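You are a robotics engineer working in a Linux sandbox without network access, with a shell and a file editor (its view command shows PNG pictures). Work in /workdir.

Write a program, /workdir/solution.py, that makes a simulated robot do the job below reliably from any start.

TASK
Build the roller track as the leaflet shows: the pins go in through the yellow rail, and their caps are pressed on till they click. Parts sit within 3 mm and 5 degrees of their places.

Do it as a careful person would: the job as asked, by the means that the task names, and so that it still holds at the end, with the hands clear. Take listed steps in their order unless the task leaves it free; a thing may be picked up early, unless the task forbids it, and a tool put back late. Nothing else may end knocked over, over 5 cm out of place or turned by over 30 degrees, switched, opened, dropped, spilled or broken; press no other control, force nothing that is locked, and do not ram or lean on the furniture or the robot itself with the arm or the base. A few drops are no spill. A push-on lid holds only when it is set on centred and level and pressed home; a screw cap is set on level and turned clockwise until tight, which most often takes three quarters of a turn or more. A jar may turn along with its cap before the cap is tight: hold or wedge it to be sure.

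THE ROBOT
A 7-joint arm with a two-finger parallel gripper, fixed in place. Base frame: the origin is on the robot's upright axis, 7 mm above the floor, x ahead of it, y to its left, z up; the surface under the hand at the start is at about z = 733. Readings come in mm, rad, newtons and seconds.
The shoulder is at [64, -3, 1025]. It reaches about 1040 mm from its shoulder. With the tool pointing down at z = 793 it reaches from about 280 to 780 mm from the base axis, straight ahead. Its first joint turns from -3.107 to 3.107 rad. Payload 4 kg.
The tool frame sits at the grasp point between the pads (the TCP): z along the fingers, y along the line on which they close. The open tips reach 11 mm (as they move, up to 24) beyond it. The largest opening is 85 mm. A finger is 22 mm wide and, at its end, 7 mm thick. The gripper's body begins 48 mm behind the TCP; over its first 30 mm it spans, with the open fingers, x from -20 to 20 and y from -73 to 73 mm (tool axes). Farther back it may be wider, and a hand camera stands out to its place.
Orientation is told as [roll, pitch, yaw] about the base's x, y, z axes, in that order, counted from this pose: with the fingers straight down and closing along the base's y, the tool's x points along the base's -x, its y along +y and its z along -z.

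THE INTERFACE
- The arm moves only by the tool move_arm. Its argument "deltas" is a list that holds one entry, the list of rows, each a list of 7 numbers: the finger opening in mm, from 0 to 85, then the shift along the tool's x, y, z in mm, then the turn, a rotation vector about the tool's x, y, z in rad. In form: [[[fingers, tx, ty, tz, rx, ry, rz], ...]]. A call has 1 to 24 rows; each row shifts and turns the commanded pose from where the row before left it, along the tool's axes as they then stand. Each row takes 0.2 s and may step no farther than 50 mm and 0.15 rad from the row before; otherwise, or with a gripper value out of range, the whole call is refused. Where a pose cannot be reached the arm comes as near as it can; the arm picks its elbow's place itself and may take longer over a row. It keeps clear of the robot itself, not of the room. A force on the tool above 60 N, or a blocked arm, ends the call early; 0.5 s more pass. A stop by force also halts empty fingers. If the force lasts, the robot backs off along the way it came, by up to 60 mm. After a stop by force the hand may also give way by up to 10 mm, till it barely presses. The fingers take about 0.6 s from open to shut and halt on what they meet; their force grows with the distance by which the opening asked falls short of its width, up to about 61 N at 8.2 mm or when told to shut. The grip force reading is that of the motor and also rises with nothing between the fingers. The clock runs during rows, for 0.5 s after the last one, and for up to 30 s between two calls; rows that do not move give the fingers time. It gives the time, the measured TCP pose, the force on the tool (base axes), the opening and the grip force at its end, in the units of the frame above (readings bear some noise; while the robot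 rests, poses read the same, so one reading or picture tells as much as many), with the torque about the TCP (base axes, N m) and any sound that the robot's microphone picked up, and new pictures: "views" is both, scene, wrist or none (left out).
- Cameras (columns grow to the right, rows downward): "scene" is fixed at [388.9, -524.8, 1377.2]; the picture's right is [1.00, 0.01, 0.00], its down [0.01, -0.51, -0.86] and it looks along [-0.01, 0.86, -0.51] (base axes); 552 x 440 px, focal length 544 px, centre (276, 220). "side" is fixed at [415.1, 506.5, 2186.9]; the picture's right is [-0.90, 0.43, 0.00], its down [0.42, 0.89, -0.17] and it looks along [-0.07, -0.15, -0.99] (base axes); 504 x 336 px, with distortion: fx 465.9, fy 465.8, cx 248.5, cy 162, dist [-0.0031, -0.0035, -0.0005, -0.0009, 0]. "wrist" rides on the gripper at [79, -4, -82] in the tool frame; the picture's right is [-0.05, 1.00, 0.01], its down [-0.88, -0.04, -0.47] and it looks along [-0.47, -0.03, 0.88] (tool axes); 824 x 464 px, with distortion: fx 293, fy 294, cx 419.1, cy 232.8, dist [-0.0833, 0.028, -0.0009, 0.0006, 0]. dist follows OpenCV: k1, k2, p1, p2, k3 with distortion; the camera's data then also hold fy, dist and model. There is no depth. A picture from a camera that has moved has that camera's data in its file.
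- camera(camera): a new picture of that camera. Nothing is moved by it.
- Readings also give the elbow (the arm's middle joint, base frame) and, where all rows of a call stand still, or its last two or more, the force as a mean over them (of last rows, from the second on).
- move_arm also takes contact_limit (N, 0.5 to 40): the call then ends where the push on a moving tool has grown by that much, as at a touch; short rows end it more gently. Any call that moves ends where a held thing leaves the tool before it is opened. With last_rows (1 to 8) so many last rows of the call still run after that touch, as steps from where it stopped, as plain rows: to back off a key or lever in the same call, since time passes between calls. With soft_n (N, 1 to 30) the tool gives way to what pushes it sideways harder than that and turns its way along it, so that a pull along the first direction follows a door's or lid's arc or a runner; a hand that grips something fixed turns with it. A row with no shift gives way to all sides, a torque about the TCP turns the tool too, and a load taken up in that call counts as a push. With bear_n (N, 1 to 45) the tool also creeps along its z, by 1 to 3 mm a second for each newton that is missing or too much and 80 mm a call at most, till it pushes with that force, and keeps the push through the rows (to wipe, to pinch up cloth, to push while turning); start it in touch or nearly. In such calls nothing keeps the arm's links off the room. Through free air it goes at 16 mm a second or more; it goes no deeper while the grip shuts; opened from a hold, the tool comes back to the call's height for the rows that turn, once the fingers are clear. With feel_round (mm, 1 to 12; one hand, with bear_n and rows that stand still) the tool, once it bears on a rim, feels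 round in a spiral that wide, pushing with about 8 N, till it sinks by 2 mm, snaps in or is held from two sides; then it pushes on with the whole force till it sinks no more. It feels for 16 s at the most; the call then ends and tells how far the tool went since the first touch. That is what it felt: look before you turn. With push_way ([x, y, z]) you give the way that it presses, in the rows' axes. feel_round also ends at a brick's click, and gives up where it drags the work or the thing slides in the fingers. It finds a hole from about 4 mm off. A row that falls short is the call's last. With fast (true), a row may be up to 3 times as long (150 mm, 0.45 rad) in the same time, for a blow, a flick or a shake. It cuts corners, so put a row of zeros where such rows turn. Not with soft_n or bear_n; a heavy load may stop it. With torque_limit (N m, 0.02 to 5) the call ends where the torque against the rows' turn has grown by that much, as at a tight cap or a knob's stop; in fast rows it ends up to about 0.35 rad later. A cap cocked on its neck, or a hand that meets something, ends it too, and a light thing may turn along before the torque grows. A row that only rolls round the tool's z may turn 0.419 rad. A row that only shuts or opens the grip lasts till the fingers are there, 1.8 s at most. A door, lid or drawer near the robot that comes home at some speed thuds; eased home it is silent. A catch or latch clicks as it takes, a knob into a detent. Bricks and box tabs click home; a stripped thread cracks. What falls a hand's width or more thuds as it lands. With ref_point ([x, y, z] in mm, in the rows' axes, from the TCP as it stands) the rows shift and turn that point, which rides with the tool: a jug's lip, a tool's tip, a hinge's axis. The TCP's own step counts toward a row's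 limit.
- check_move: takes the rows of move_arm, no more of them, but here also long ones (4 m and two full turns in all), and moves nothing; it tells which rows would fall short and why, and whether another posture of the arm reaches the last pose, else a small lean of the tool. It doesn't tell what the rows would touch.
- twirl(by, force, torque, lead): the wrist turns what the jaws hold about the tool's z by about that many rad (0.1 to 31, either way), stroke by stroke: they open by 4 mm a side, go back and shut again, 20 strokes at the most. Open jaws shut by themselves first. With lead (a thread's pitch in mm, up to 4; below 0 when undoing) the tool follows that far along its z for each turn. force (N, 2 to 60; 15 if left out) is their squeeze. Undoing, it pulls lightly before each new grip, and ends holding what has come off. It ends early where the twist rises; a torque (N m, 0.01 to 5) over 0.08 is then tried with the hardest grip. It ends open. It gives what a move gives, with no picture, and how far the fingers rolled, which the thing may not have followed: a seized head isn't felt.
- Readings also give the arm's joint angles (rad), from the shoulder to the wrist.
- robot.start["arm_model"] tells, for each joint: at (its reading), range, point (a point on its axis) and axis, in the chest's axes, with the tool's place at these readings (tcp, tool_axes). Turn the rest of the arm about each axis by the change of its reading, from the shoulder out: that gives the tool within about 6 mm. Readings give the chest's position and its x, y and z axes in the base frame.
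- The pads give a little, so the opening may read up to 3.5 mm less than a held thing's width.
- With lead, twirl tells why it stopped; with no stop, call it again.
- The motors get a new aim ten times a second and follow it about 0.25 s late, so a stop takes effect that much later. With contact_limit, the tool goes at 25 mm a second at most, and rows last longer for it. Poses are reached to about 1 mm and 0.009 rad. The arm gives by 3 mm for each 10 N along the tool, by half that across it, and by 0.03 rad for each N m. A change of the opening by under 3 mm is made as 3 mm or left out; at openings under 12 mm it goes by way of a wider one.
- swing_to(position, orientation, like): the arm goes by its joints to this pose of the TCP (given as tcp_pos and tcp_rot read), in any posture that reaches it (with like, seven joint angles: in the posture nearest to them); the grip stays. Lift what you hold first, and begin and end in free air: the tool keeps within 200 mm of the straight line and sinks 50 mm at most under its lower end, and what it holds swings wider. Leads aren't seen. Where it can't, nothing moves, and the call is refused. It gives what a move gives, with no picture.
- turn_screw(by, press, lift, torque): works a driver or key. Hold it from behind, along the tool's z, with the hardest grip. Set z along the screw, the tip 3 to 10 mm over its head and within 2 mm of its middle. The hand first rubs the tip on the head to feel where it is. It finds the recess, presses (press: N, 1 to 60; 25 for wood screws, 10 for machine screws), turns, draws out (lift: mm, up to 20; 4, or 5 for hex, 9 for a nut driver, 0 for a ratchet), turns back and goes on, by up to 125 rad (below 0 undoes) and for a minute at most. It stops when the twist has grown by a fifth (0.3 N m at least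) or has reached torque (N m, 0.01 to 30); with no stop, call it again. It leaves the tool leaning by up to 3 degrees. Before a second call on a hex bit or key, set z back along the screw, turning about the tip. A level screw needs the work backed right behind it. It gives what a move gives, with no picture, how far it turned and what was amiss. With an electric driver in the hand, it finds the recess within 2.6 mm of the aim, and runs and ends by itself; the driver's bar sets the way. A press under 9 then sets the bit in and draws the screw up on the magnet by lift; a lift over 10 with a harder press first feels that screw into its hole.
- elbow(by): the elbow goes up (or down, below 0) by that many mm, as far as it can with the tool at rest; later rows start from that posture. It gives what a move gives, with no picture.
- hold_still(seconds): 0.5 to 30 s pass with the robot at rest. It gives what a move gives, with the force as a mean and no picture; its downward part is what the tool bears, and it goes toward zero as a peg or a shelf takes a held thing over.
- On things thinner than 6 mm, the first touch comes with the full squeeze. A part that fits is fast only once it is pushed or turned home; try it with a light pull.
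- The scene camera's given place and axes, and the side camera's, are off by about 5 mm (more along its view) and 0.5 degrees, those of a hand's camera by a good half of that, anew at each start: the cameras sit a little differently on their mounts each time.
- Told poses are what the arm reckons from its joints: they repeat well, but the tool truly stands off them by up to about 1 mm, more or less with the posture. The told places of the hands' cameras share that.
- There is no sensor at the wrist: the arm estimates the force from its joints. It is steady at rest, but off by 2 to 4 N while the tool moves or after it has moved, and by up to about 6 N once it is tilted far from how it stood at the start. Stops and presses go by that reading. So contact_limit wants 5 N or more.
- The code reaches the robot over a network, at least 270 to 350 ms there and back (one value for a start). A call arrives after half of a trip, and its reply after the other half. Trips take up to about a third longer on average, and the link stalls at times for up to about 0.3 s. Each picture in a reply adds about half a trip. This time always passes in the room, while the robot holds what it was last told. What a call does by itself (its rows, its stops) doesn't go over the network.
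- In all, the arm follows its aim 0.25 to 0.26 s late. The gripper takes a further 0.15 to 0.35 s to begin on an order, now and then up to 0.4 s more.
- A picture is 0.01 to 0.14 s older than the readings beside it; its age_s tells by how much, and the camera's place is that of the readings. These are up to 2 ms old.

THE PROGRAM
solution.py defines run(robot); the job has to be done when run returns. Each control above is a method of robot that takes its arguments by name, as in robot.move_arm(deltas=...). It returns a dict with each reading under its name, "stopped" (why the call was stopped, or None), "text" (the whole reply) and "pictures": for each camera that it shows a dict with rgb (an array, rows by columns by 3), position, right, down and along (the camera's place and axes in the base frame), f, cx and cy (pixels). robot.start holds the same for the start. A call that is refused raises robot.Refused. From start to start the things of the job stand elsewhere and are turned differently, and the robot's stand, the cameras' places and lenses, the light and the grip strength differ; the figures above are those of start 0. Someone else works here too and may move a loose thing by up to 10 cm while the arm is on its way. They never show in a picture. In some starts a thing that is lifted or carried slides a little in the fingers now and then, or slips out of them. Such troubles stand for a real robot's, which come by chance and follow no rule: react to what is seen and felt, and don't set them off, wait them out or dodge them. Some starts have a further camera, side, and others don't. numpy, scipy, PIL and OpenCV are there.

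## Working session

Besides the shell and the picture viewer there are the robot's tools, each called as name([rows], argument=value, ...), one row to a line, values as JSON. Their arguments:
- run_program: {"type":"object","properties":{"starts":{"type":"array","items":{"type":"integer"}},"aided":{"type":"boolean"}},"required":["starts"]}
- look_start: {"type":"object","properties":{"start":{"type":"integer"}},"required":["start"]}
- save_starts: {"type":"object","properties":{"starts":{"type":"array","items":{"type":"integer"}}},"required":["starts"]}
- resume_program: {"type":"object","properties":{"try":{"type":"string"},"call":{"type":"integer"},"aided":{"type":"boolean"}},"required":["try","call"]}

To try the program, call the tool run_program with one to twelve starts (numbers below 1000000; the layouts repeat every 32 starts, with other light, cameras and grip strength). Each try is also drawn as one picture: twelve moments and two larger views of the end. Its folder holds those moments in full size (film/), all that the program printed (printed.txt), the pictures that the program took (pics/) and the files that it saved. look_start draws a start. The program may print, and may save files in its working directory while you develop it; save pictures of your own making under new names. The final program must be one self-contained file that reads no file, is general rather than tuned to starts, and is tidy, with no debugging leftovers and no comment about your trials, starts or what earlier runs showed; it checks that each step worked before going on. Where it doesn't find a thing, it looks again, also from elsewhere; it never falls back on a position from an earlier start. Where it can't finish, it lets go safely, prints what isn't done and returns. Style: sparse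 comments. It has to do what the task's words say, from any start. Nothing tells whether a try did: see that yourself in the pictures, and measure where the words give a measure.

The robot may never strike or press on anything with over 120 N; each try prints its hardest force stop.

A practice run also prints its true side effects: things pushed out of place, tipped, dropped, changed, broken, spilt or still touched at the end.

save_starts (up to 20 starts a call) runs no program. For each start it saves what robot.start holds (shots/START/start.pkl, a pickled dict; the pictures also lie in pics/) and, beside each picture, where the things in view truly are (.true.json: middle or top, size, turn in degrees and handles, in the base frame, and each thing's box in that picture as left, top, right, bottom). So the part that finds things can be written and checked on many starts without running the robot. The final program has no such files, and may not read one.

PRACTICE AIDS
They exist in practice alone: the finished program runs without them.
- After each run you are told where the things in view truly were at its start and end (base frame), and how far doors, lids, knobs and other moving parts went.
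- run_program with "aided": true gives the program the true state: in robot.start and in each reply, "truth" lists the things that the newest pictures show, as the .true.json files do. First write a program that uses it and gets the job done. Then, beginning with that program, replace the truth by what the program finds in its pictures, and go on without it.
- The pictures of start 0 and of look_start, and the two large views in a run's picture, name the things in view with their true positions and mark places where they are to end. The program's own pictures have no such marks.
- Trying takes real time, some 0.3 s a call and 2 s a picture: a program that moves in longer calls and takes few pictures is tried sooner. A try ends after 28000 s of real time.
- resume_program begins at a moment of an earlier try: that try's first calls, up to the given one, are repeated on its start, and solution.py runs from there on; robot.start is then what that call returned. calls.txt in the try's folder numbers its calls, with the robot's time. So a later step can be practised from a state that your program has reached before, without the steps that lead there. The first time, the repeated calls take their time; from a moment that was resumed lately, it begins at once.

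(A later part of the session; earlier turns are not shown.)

```bash
cd /workdir && python3 final.py && cp solution.py final_v3.py && wc solution.py && grep -n "note(\|open(\|pickle\|truth" solution.py | head; python3 -m py_compile solution.py && echo ok
```

```text
1612 lines; longest 120
 1612  9825 80978 solution.py
ok
```

run_program(starts=[1042,1043,1044,1045,1046,1047,1048,1049,1050,1051,1052,1053])

```text
start 1042: the program ran to its end; ended at 849 s after 428 calls; force stops 0; side effects: none; picture: runs/054_start1042/film.png
truly, at the start (base frame, mm): roller middle [177.0, 332.0, 785.0], turned -124.0 degrees; axle pin middle [697.0, -53.0, 771.0], turned -176.0 degrees; roller middle [215.0, 379.0, 785.0], turned -126.0 degrees; axle pin middle [695.0, 14.0, 778.0], turned -50.0 degrees; roller middle [254.0, 426.0, 785.0], turned 47.0 degrees; axle pin middle [691.0, 65.0, 778.0], turned 57.0 degrees; roller middle [293.0, 473.0, 785.0], turned 51.0 degrees; axle pin middle [687.0, 115.0, 778.0], turned 3.0 degrees; axle cap middle [373.0, 372.0, 783.0], turned 124.0 degrees; axle cap middle [400.0, 413.0, 783.0], turned 126.0 degrees; axle cap middle [426.0, 453.0, 783.0], turned 125.0 degrees; axle cap middle [452.0, 494.0, 783.0], turned 112.0 degrees; cap board middle [413.0, 433.0, 763.0], turned -33.0 degrees; pin board middle [685.0, 39.0, 762.0], turned 4.0 degrees; roller board middle [235.0, 403.0, 764.0], turned -39.0 degrees; leaflet middle [788.0, 381.0, 888.0], turned -53.0 degrees
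truly, at the end (base frame, mm): roller middle [529.0, 259.0, 794.0], turned 41.0 degrees; axle pin middle [532.0, 256.0, 794.0], turned 41.0 degrees; roller middle [488.0, 222.0, 794.0], turned -139.0 degrees; axle pin middle [490.0, 220.0, 794.0], turned 41.0 degrees; roller middle [447.0, 187.0, 794.0], turned 41.0 degrees; axle pin middle [449.0, 184.0, 794.0], turned 41.0 degrees; roller middle [405.0, 151.0, 794.0], turned 41.0 degrees; axle pin middle [408.0, 148.0, 794.0], turned 41.0 degrees; axle cap middle [495.0, 298.0, 794.0], turned 42.0 degrees; axle cap middle [454.0, 262.0, 794.0], turned 41.0 degrees; axle cap middle [412.0, 226.0, 794.0], turned 41.0 degrees; axle cap middle [371.0, 190.0, 794.0], turned 42.0 degrees; cap board middle [413.0, 433.0, 763.0], turned -33.0 degrees; roller board middle [235.0, 403.0, 764.0], turned -39.0 degrees; pin board middle [685.0, 38.0, 762.0], turned 4.0 degrees; leaflet middle [788.0, 381.0, 888.0], turned -53.0 degrees
The track is built: four rollers, four pins, and four caps that clicked.

start 1043: the program ran to its end; ended at 809 s after 407 calls; force stops 0; side effects: none; picture: runs/054_start1043/film.png
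truly, at the start (base frame, mm): roller middle [711.0, 18.0, 769.0], turned -25.0 degrees; axle pin middle [261.0, 421.0, 762.0], turned 4.0 degrees; roller middle [739.0, 68.0, 769.0], turned -119.0 degrees; axle pin middle [308.0, 433.0, 762.0], turned 4.0 degrees; roller middle [767.0, 118.0, 769.0], turned -119.0 degrees; axle pin middle [355.0, 444.0, 762.0], turned 5.0 degrees; roller middle [795.0, 168.0, 769.0], turned -26.0 degrees; axle pin middle [401.0, 456.0, 762.0], turned 4.0 degrees; axle cap middle [436.0, 343.0, 769.0], turned 19.0 degrees; axle cap middle [482.0, 360.0, 769.0], turned 18.0 degrees; axle cap middle [528.0, 377.0, 769.0], turned 38.0 degrees; axle cap middle [574.0, 393.0, 769.0], turned 18.0 degrees; roller board middle [753.0, 93.0, 749.0], turned -29.0 degrees
truly, at the end (base frame, mm): roller middle [611.0, 209.0, 777.0], turned 41.0 degrees; axle pin middle [613.0, 207.0, 778.0], turned 41.0 degrees; roller middle [572.0, 175.0, 777.0], turned 41.0 degrees; axle pin middle [574.0, 173.0, 778.0], turned 41.0 degrees; roller middle [533.0, 141.0, 777.0], turned 41.0 degrees; axle pin middle [535.0, 139.0, 778.0], turned 41.0 degrees; roller middle [494.0, 107.0, 777.0], turned 41.0 degrees; axle pin middle [496.0, 105.0, 778.0], turned 41.0 degrees; axle cap middle [578.0, 247.0, 778.0], turned 41.0 degrees; axle cap middle [539.0, 213.0, 778.0], turned -140.0 degrees; axle cap middle [500.0, 179.0, 778.0], turned 41.0 degrees; axle cap middle [461.0, 145.0, 778.0], turned 42.0 degrees; cap board middle [504.0, 368.0, 750.0], turned -70.0 degrees; roller board middle [753.0, 93.0, 749.0], turned -29.0 degrees; leaflet middle [847.0, 314.0, 860.0], turned -45.0 degrees; pin board middle [329.0, 446.0, 747.0], turned -76.0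 degrees
The track is built: four rollers, four pins, and four caps that clicked.

start 1044: the program ran to its end; ended at 833 s after 408 calls; force stops 0; side effects: none; picture: runs/054_start1044/film.png
truly, at the start (base frame, mm): roller middle [663.0, 73.0, 774.0], turned -52.0 degrees; axle pin middle [292.0, 614.0, 768.0], turned 163.0 degrees; roller middle [618.0, 38.0, 774.0], turned 128.0 degrees; axle pin middle [278.0, 568.0, 768.0], turned 163.0 degrees; roller middle [572.0, 2.0, 774.0], turned -52.0 degrees; axle pin middle [264.0, 522.0, 768.0], turned 163.0 degrees; roller middle [527.0, -33.0, 774.0], turned -52.0 degrees; axle pin middle [250.0, 475.0, 768.0], turned 163.0 degrees; axle cap middle [205.0, 268.0, 772.0], turned -60.0 degrees; axle cap middle [249.0, 293.0, 772.0], turned -11.0 degrees; axle cap middle [293.0, 317.0, 772.0], turned -165.0 degrees; axle cap middle [337.0, 342.0, 772.0], turned -42.0 degrees; roller board middle [595.0, 20.0, 754.0], turned 128.0 degrees; cap board middle [271.0, 305.0, 754.0], turned -61.0 degrees
truly, at the end (base frame, mm): roller middle [358.0, 205.0, 783.0], turned -139.0 degrees; axle pin middle [360.0, 203.0, 783.0], turned 41.0 degrees; roller middle [398.0, 240.0, 783.0], turned 41.0 degrees; axle pin middle [400.0, 237.0, 783.0], turned 41.0 degrees; roller middle [437.0, 273.0, 783.0], turned 41.0 degrees; axle pin middle [439.0, 271.0, 783.0], turned 41.0 degrees; roller middle [477.0, 307.0, 783.0], turned 41.0 degrees; axle pin middle [479.0, 305.0, 783.0], turned 41.0 degrees; axle cap middle [444.0, 345.0, 783.0], turned -139.0 degrees; axle cap middle [405.0, 311.0, 783.0], turned -140.0 degrees; axle cap middle [366.0, 277.0, 783.0], turned 41.0 degrees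; axle cap middle [326.0, 243.0, 783.0], turned -140.0 degrees; cap board middle [271.0, 305.0, 754.0], turned -61.0 degrees; pin board middle [279.0, 543.0, 752.0], turned 163.0 degrees; roller board middle [595.0, 21.0, 754.0], turned 127.0 degrees; leaflet middle [670.0, 524.0, 875.0], turned -54.0 degrees
The track is built: four rollers, four pins, and four caps that clicked.

start 1045: the program ran to its end; ended at 823 s after 411 calls; force stops 0; side effects: none; picture: runs/054_start1045/film.png
truly, at the start (base frame, mm): roller middle [835.0, 192.0, 780.0], turned -54.0 degrees; axle pin middle [364.0, 640.0, 773.0], turned 170.0 degrees; roller middle [788.0, 159.0, 780.0], turned -145.0 degrees; axle pin middle [352.0, 593.0, 773.0], turned 180.0 degrees; roller middle [740.0, 126.0, 780.0], turned -139.0 degrees; axle pin middle [339.0, 546.0, 773.0], turned 151.0 degrees; roller middle [692.0, 93.0, 780.0], turned -145.0 degrees; axle pin middle [327.0, 499.0, 773.0], turned 160.0 degrees; axle cap middle [425.0, 359.0, 781.0], turned -6.0 degrees; axle cap middle [437.0, 402.0, 781.0], turned -106.0 degrees; axle cap middle [448.0, 445.0, 781.0], turned -106.0 degrees; axle cap middle [459.0, 488.0, 781.0], turned -106.0 degrees; cap board middle [442.0, 424.0, 760.0], turned -15.0 degrees; pin board middle [353.0, 568.0, 758.0], turned 165.0 degrees
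truly, at the end (base frame, mm): roller middle [500.0, 294.0, 788.0], turned -141.0 degrees; axle pin middle [461.0, 258.0, 789.0], turned 39.0 degrees; roller middle [541.0, 327.0, 788.0], turned 39.0 degrees; axle pin middle [502.0, 291.0, 789.0], turned -141.0 degrees; roller middle [459.0, 261.0, 788.0], turned 39.0 degrees; axle pin middle [543.0, 324.0, 789.0], turned 39.0 degrees; roller middle [582.0, 359.0, 788.0], turned 39.0 degrees; axle pin middle [584.0, 357.0, 789.0], turned 39.0 degrees; axle cap middle [551.0, 398.0, 789.0], turned -142.0 degrees; axle cap middle [510.0, 366.0, 789.0], turned -146.0 degrees; axle cap middle [469.0, 333.0, 789.0], turned 39.0 degrees; axle cap middle [428.0, 300.0, 789.0], turned 39.0 degrees; cap board middle [441.0, 422.0, 760.0], turned -15.0 degrees; pin board middle [353.0, 568.0, 758.0], turned 165.0 degrees; leaflet middle [730.0, 533.0, 871.0], turned -59.0 degrees; roller board middle [763.0, 142.0, 760.0], turned 125.0 degrees
The track is built: four rollers, four pins, and four caps that clicked.

start 1046: the program ran to its end; ended at 840 s after 412 calls; force stops 0; side effects: none; picture: runs/054_start1046/film.png
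truly, at the start (base frame, mm): roller middle [221.0, 642.0, 767.0], turned 54.0 degrees; axle pin middle [623.0, 151.0, 760.0], turned -35.0 degrees; roller middle [258.0, 691.0, 767.0], turned 54.0 degrees; axle pin middle [653.0, 193.0, 760.0], turned -35.0 degrees; roller middle [295.0, 740.0, 767.0], turned -125.0 degrees; axle pin middle [682.0, 236.0, 760.0], turned -35.0 degrees; roller middle [332.0, 789.0, 767.0], turned 54.0 degrees; axle pin middle [711.0, 278.0, 760.0], turned -35.0 degrees; axle cap middle [291.0, 427.0, 765.0], turned 148.0 degrees; axle cap middle [310.0, 470.0, 765.0], turned 145.0 degrees; axle cap middle [328.0, 513.0, 765.0], turned 168.0 degrees; axle cap middle [347.0, 556.0, 765.0], turned 137.0 degrees; cap board middle [319.0, 492.0, 745.0], turned -24.0 degrees; roller board middle [277.0, 715.0, 746.0], turned -37.0 degrees
truly, at the end (base frame, mm): roller middle [509.0, 459.0, 776.0], turned -134.0 degrees; axle pin middle [511.0, 457.0, 777.0], turned 46.0 degrees; roller middle [471.0, 419.0, 776.0], turned 46.0 degrees; axle pin middle [473.0, 417.0, 777.0], turned 46.0 degrees; roller middle [432.0, 379.0, 776.0], turned 46.0 degrees; axle pin middle [435.0, 376.0, 777.0], turned 46.0 degrees; roller middle [394.0, 339.0, 776.0], turned 46.0 degrees; axle pin middle [397.0, 336.0, 777.0], turned 46.0 degrees; axle cap middle [471.0, 496.0, 777.0], turned -136.0 degrees; axle cap middle [432.0, 456.0, 777.0], turned 47.0 degrees; axle cap middle [394.0, 415.0, 777.0], turned -134.0 degrees; axle cap middle [356.0, 375.0, 777.0], turned 46.0 degrees; cap board middle [318.0, 490.0, 745.0], turned -24.0 degrees; leaflet middle [601.0, 634.0, 861.0], turned -49.0 degrees; pin board middle [660.0, 218.0, 744.0],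 turned -35.0 degrees; roller board middle [276.0, 714.0, 746.0], turned -37.0 degrees
The track is built: four rollers, four pins, and four caps that clicked.

start 1047: the program ran to its end; ended at 859 s after 413 calls; force stops 0; side effects: none; picture: runs/054_start1047/film.png
truly, at the start (base frame, mm): roller middle [683.0, 328.0, 775.0], turned 52.0 degrees; axle pin middle [322.0, 742.0, 768.0], turned 119.0 degrees; roller middle [642.0, 282.0, 775.0], turned 48.0 degrees; axle pin middle [277.0, 717.0, 768.0], turned 119.0 degrees; roller middle [602.0, 237.0, 775.0], turned 48.0 degrees; axle pin middle [232.0, 692.0, 768.0], turned 119.0 degrees; roller middle [561.0, 191.0, 775.0], turned 51.0 degrees; axle pin middle [188.0, 667.0, 768.0], turned 119.0 degrees; axle cap middle [348.0, 529.0, 774.0], turned -59.0 degrees; axle cap middle [367.0, 572.0, 774.0], turned -114.0 degrees; axle cap middle [387.0, 615.0, 774.0], turned -114.0 degrees; axle cap middle [406.0, 658.0, 774.0], turned 1.0 degrees; cap board middle [377.0, 594.0, 754.0], turned -24.0 degrees; pin board middle [259.0, 698.0, 752.0], turned 119.0 degrees; roller board middle [622.0, 260.0, 754.0], turned 138.0 degrees
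truly, at the end (base frame, mm): roller middle [434.0, 371.0, 784.0], turned 48.0 degrees; axle pin middle [437.0, 369.0, 784.0], turned 48.0 degrees; roller middle [472.0, 412.0, 784.0], turned 47.0 degrees; axle pin middle [474.0, 410.0, 784.0], turned -133.0 degrees; roller middle [509.0, 452.0, 784.0], turned 48.0 degrees; axle pin middle [512.0, 450.0, 784.0], turned 48.0 degrees; roller middle [546.0, 493.0, 784.0], turned 48.0 degrees; axle pin middle [549.0, 491.0, 784.0], turned 48.0 degrees; axle cap middle [507.0, 529.0, 784.0], turned 48.0 degrees; axle cap middle [470.0, 488.0, 784.0], turned -134.0 degrees; axle cap middle [433.0, 447.0, 784.0], turned 48.0 degrees; axle cap middle [396.0, 407.0, 784.0], turned -132.0 degrees; cap board middle [377.0, 593.0, 754.0], turned -24.0 degrees; roller board middle [623.0, 260.0, 754.0], turned 138.0 degrees; leaflet middle [763.0, 531.0, 879.0], turned -51.0 degrees; pin board middle [258.0, 697.0, 752.0], turned 119.0 degrees
The track is built: four rollers, four pins, and four caps that clicked.

start 1048: the program ran to its end; ended at 919 s after 473 calls; force stops 0; side effects: none; picture: runs/054_start1048/film.png
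truly, at the start (base frame, mm): roller middle [658.0, 164.0, 767.0], turned 32.0 degrees; axle pin middle [239.0, 568.0, 760.0], turned 149.0 degrees; roller middle [609.0, 133.0, 767.0], turned 32.0 degrees; axle pin middle [194.0, 512.0, 753.0], turned -34.0 degrees; roller middle [559.0, 102.0, 767.0], turned 32.0 degrees; axle pin middle [172.0, 474.0, 753.0], turned -38.0 degrees; roller middle [510.0, 71.0, 767.0], turned -153.0 degrees; axle pin middle [157.0, 447.0, 760.0], turned 149.0 degrees; axle cap middle [301.0, 348.0, 767.0], turned 162.0 degrees; axle cap middle [317.0, 396.0, 767.0], turned -57.0 degrees; axle cap middle [333.0, 444.0, 767.0], turned -71.0 degrees; axle cap middle [349.0, 493.0, 767.0], turned -43.0 degrees; roller board middle [584.0, 118.0, 746.0], turned 122.0 degrees; leaflet middle [710.0, 444.0, 865.0], turned -58.0 degrees
truly, at the end (base frame, mm): roller middle [412.0, 239.0, 775.0], turned 42.0 degrees; axle pin middle [532.0, 343.0, 776.0], turned 42.0 degrees; roller middle [451.0, 275.0, 775.0], turned -138.0 degrees; axle pin middle [415.0, 237.0, 776.0], turned 42.0 degrees; roller middle [490.0, 310.0, 775.0], turned 42.0 degrees; axle pin middle [454.0, 272.0, 776.0], turned 42.0 degrees; roller middle [530.0, 345.0, 775.0], turned 42.0 degrees; axle pin middle [493.0, 307.0, 776.0], turned 42.0 degrees; axle cap middle [496.0, 382.0, 776.0], turned 42.0 degrees; axle cap middle [457.0, 347.0, 776.0], turned 42.0 degrees; axle cap middle [418.0, 312.0, 776.0], turned -139.0 degrees; axle cap middle [379.0, 277.0, 776.0], turned 42.0 degrees; cap board middle [325.0, 421.0, 747.0], turned -18.0 degrees; roller board middle [583.0, 118.0, 746.0], turned 122.0 degrees; leaflet middle [710.0, 444.0, 865.0], turned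 -58.0 degrees; pin board middle [205.0, 504.0, 744.0], turned 145.0 degrees
Setback: the fingers met something beside the pin
The track is built: four rollers, four pins, and four caps that clicked.

start 1049: the program ran to its end; ended at 846 s after 427 calls; force stops 0; side effects: none; picture: runs/054_start1049/film.png
truly, at the start (base frame, mm): roller middle [601.0, 130.0, 774.0], turned 135.0 degrees; axle pin middle [241.0, 507.0, 760.0], turned 133.0 degrees; roller middle [645.0, 172.0, 774.0], turned -139.0 degrees; axle pin middle [298.0, 548.0, 767.0], turned -30.0 degrees; roller middle [689.0, 214.0, 774.0], turned 44.0 degrees; axle pin middle [334.0, 585.0, 767.0], turned -63.0 degrees; roller middle [733.0, 257.0, 774.0], turned 135.0 degrees; axle pin middle [370.0, 621.0, 767.0], turned -53.0 degrees; axle cap middle [373.0, 417.0, 773.0], turned 135.0 degrees; axle cap middle [409.0, 453.0, 773.0], turned 149.0 degrees; axle cap middle [446.0, 490.0, 773.0], turned 135.0 degrees; axle cap middle [482.0, 527.0, 773.0], turned 135.0 degrees; roller board middle [667.0, 193.0, 753.0], turned -46.0 degrees; cap board middle [428.0, 472.0, 753.0], turned -45.0 degrees
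truly, at the end (base frame, mm): roller middle [553.0, 377.0, 783.0], turned 46.0 degrees; axle pin middle [555.0, 375.0, 784.0], turned 46.0 degrees; roller middle [514.0, 337.0, 783.0], turned 47.0 degrees; axle pin middle [517.0, 335.0, 784.0], turned 47.0 degrees; roller middle [476.0, 297.0, 783.0], turned 47.0 degrees; axle pin middle [478.0, 295.0, 784.0], turned 47.0 degrees; roller middle [438.0, 257.0, 783.0], turned 47.0 degrees; axle pin middle [441.0, 255.0, 784.0], turned 47.0 degrees; axle cap middle [514.0, 414.0, 784.0], turned -139.0 degrees; axle cap middle [476.0, 374.0, 784.0], turned 47.0 degrees; axle cap middle [437.0, 333.0, 784.0], turned -134.0 degrees; axle cap middle [400.0, 293.0, 784.0], turned 47.0 degrees; cap board middle [427.0, 471.0, 753.0], turned -45.0 degrees; roller board middle [667.0, 194.0, 753.0], turned -46.0 degrees; pin board middle [311.0, 572.0, 751.0], turned -45.0 degrees; leaflet middle [780.0, 463.0, 863.0], turned -43.0 degrees
The track is built: four rollers, four pins, and four caps that clicked.

start 1050: the program ran to its end; ended at 787 s after 399 calls; force stops 0; side effects: none; picture: runs/054_start1050/film.png
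truly, at the start (base frame, mm): roller middle [378.0, 448.0, 776.0], turned 28.0 degrees; axle pin middle [639.0, -46.0, 769.0], turned -98.0 degrees; roller middle [428.0, 483.0, 776.0], turned -139.0 degrees; axle pin middle [691.0, -55.0, 769.0], turned 32.0 degrees; roller middle [477.0, 517.0, 776.0], turned 35.0 degrees; axle pin middle [739.0, -33.0, 769.0], turned -93.0 degrees; roller middle [527.0, 551.0, 776.0], turned -139.0 degrees; axle pin middle [789.0, -26.0, 769.0], turned -66.0 degrees; axle cap middle [348.0, 211.0, 775.0], turned 146.0 degrees; axle cap middle [376.0, 251.0, 775.0], turned 146.0 degrees; axle cap middle [403.0, 291.0, 775.0], turned 146.0 degrees; axle cap middle [431.0, 331.0, 775.0], turned 146.0 degrees; pin board middle [713.0, -28.0, 753.0], turned -82.0 degrees
truly, at the end (base frame, mm): roller middle [615.0, 275.0, 785.0], turned 43.0 degrees; axle pin middle [617.0, 272.0, 785.0], turned 43.0 degrees; roller middle [576.0, 237.0, 785.0], turned 43.0 degrees; axle pin middle [578.0, 235.0, 785.0], turned 44.0 degrees; roller middle [537.0, 200.0, 785.0], turned 43.0 degrees; axle pin middle [539.0, 197.0, 785.0], turned 43.0 degrees; roller middle [497.0, 162.0, 785.0], turned 43.0 degrees; axle pin middle [499.0, 160.0, 785.0], turned 43.0 degrees; axle cap middle [579.0, 312.0, 785.0], turned -138.0 degrees; axle cap middle [540.0, 275.0, 785.0], turned 44.0 degrees; axle cap middle [501.0, 237.0, 785.0], turned 44.0 degrees; axle cap middle [462.0, 200.0, 785.0], turned 44.0 degrees; cap board middle [389.0, 271.0, 755.0], turned -34.0 degrees; leaflet middle [795.0, 342.0, 866.0], turned -43.0 degrees; roller board middle [453.0, 500.0, 755.0], turned -55.0 degrees; pin board middle [713.0, -28.0, 753.0], turned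 -82.0 degrees
The track is built: four rollers, four pins, and four caps that clicked.

start 1051: the program ran to its end; ended at 835 s after 412 calls; force stops 0; side effects: none; picture: runs/054_start1051/film.png
truly, at the start (base frame, mm): roller middle [242.0, 533.0, 775.0], turned 59.0 degrees; axle pin middle [624.0, 142.0, 769.0], turned -45.0 degrees; roller middle [272.0, 583.0, 775.0], turned 59.0 degrees; axle pin middle [652.0, 182.0, 769.0], turned -26.0 degrees; roller middle [301.0, 633.0, 775.0], turned -121.0 degrees; axle pin middle [680.0, 222.0, 769.0], turned -45.0 degrees; roller middle [330.0, 683.0, 775.0], turned 59.0 degrees; axle pin middle [708.0, 261.0, 769.0], turned -26.0 degrees; axle cap middle [360.0, 462.0, 774.0], turned -66.0 degrees; axle cap middle [383.0, 500.0, 774.0], turned -120.0 degrees; axle cap middle [405.0, 539.0, 774.0], turned -120.0 degrees; axle cap middle [428.0, 577.0, 774.0], turned -120.0 degrees; pin board middle [660.0, 206.0, 753.0], turned -35.0 degrees
truly, at the end (base frame, mm): roller middle [572.0, 419.0, 784.0], turned -134.0 degrees; axle pin middle [574.0, 417.0, 784.0], turned -134.0 degrees; roller middle [535.0, 382.0, 784.0], turned -134.0 degrees; axle pin middle [537.0, 379.0, 784.0], turned 46.0 degrees; roller middle [498.0, 345.0, 784.0], turned -134.0 degrees; axle pin middle [501.0, 342.0, 784.0], turned 46.0 degrees; roller middle [462.0, 307.0, 784.0], turned 46.0 degrees; axle pin middle [464.0, 305.0, 784.0], turned 46.0 degrees; axle cap middle [536.0, 454.0, 784.0], turned -134.0 degrees; axle cap middle [499.0, 417.0, 784.0], turned 47.0 degrees; axle cap middle [463.0, 379.0, 784.0], turned -134.0 degrees; axle cap middle [426.0, 342.0, 784.0], turned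 -134.0 degrees; cap board middle [393.0, 518.0, 755.0], turned -31.0 degrees; pin board middle [660.0, 207.0, 753.0], turned -35.0 degrees; leaflet middle [730.0, 509.0, 867.0], turned -29.0 degrees; roller board middle [287.0, 609.0, 755.0], turned -31.0 degrees
The track is built: four rollers, four pins, and four caps that clicked.

start 1052: the program ran to its end; ended at 799 s after 397 calls; force stops 0; side effects: none; picture: runs/054_start1052/film.png
truly, at the start (base frame, mm): roller middle [206.0, 533.0, 770.0], turned 80.0 degrees; axle pin middle [682.0, 265.0, 763.0], turned -46.0 degrees; roller middle [216.0, 591.0, 770.0], turned 81.0 degrees; axle pin middle [717.0, 300.0, 763.0], turned -46.0 degrees; roller middle [226.0, 649.0, 770.0], turned 78.0 degrees; axle pin middle [753.0, 334.0, 763.0], turned -46.0 degrees; roller middle [236.0, 708.0, 770.0], turned 80.0 degrees; axle pin middle [788.0, 369.0, 763.0], turned -46.0 degrees; axle cap middle [292.0, 462.0, 770.0], turned 28.0 degrees; axle cap middle [330.0, 496.0, 770.0], turned 40.0 degrees; axle cap middle [368.0, 530.0, 770.0], turned 40.0 degrees; axle cap middle [406.0, 563.0, 770.0], turned 40.0 degrees; cap board middle [348.0, 513.0, 750.0], turned -48.0 degrees; roller board middle [221.0, 620.0, 749.0], turned -10.0 degrees
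truly, at the end (base frame, mm): roller middle [550.0, 508.0, 779.0], turned 52.0 degrees; axle pin middle [553.0, 506.0, 779.0], turned 52.0 degrees; roller middle [517.0, 466.0, 779.0], turned 52.0 degrees; axle pin middle [520.0, 464.0, 779.0], turned 52.0 degrees; roller middle [484.0, 424.0, 779.0], turned 51.0 degrees; axle pin middle [487.0, 422.0, 779.0], turned 51.0 degrees; roller middle [451.0, 383.0, 779.0], turned 52.0 degrees; axle pin middle [453.0, 380.0, 779.0], turned 52.0 degrees; axle cap middle [510.0, 539.0, 779.0], turned -129.0 degrees; axle cap middle [477.0, 498.0, 779.0], turned -128.0 degrees; axle cap middle [444.0, 456.0, 779.0], turned -130.0 degrees; axle cap middle [411.0, 414.0, 779.0], turned -128.0 degrees; cap board middle [349.0, 514.0, 750.0], turned -48.0 degrees; pin board middle [729.0, 322.0, 748.0], turned -46.0 degrees; leaflet middle [571.0, 754.0, 862.0], turned -18.0 degrees; roller board middle [221.0, 620.0, 749.0], turned -10.0 degrees
The track is built: four rollers, four pins, and four caps that clicked.

start 1053: the program ran to its end; ended at 816 s after 397 calls; force stops 0; side effects: none; picture: runs/054_start1053/film.png
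truly, at the start (base frame, mm): roller middle [263.0, 478.0, 773.0], turned 38.0 degrees; axle pin middle [678.0, 121.0, 766.0], turned -96.0 degrees; roller middle [310.0, 516.0, 773.0], turned 38.0 degrees; axle pin middle [728.0, 129.0, 766.0], turned -81.0 degrees; roller middle [358.0, 553.0, 773.0], turned -142.0 degrees; axle pin middle [778.0, 136.0, 766.0], turned -81.0 degrees; roller middle [405.0, 590.0, 773.0], turned 38.0 degrees; axle pin middle [828.0, 144.0, 766.0], turned -67.0 degrees; axle cap middle [467.0, 449.0, 770.0], turned 11.0 degrees; axle cap middle [515.0, 459.0, 770.0], turned 11.0 degrees; axle cap middle [563.0, 469.0, 770.0], turned 11.0 degrees; axle cap middle [610.0, 479.0, 770.0], turned 74.0 degrees; roller board middle [334.0, 534.0, 752.0], turned -52.0 degrees
truly, at the end (base frame, mm): roller middle [669.0, 378.0, 782.0], turned 44.0 degrees; axle pin middle [671.0, 376.0, 782.0], turned 44.0 degrees; roller middle [630.0, 340.0, 782.0], turned 44.0 degrees; axle pin middle [632.0, 337.0, 782.0], turned 44.0 degrees; roller middle [591.0, 302.0, 781.0], turned 44.0 degrees; axle pin middle [593.0, 299.0, 782.0], turned 44.0 degrees; roller middle [552.0, 263.0, 781.0], turned 44.0 degrees; axle pin middle [555.0, 261.0, 782.0], turned 44.0 degrees; axle cap middle [633.0, 415.0, 782.0], turned -136.0 degrees; axle cap middle [594.0, 377.0, 782.0], turned 44.0 degrees; axle cap middle [555.0, 339.0, 782.0], turned -136.0 degrees; axle cap middle [516.0, 301.0, 782.0], turned 44.0 degrees; cap board middle [540.0, 464.0, 751.0], turned -78.0 degrees; pin board middle [751.0, 140.0, 750.0], turned -81.0 degrees; leaflet middle [829.0, 565.0, 879.0], turned -48.0 degrees; roller board middle [335.0, 535.0, 752.0], turned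 -52.0 degrees
The track is built: four rollers, four pins, and four caps that clicked.
```

View /workdir/runs/054_start1048/film.png

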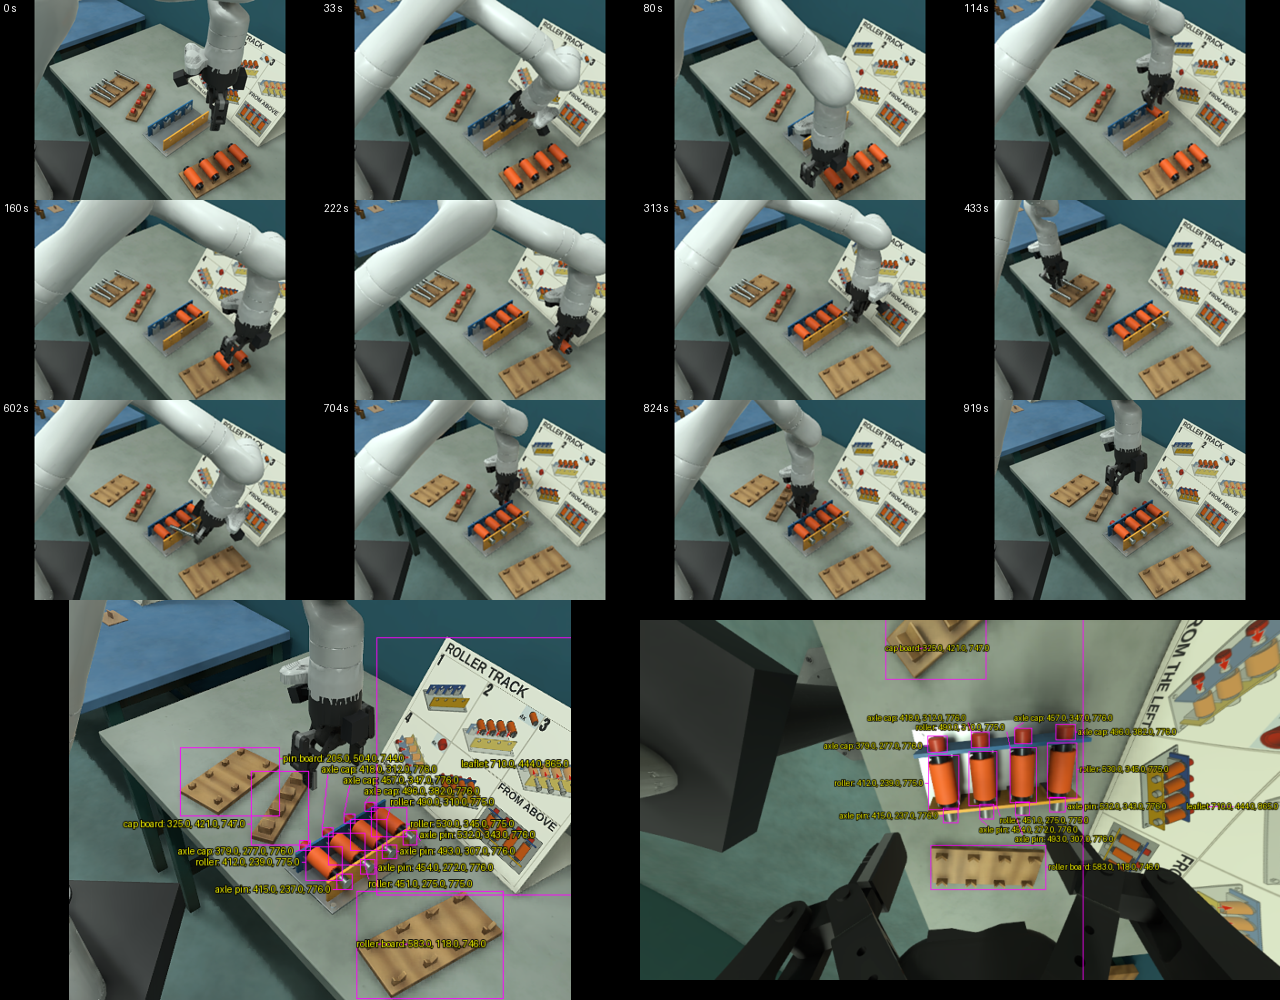

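```bash
cd /workdir && cmp solution.py final_v3.py && grep -n "#" solution.py | head -60; grep -n "print(" solution.py; for d in runs/054_start*; do echo -n "$d: "; grep -ci "click" $d/calls.txt; done; head -3 runs/054_start1048/calls.txt | cut -c1-200
```

```text
16:# ---------------------------------------------------------------- geometry
91:# ---------------------------------------------------------------- pictures
265:# ---------------------------------------------------------------- the frame
408:# ---------------------------------------------------------------- the parts
662:# ---------------------------------------------------------------- the leaflet
714:# ---------------------------------------------------------------- the arm
877:# ---------------------------------------------------------------- the job
922:    # ------------------------------------------------------------ getting about
961:    # ------------------------------------------------------------ finding things
1056:            # A pin that lies apart from the row is off its rest and may roll away, so it comes first.
1126:    # ------------------------------------------------------------ holding things
1352:    # ------------------------------------------------------------ the three steps
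1531:    # ------------------------------------------------------------ the whole
1576:                print(f"Setback: {trouble}")
1608:        print("The track is built: four rollers, four pins, and four caps that clicked.")
1611:        print(f"Not finished ({trouble}). Still to be fitted: {left}.")
runs/054_start1042: 0
runs/054_start1043: 0
runs/054_start1044: 0
runs/054_start1045: 0
runs/054_start1046: 0
runs/054_start1047: 0
runs/054_start1048: 0
runs/054_start1049: 0
runs/054_start1050: 0
runs/054_start1051: 0
runs/054_start1052: 0
runs/054_start1053: 0
1 0.9 s move_arm
2 2.0 s move_arm
3 5.8 s swing_to
```

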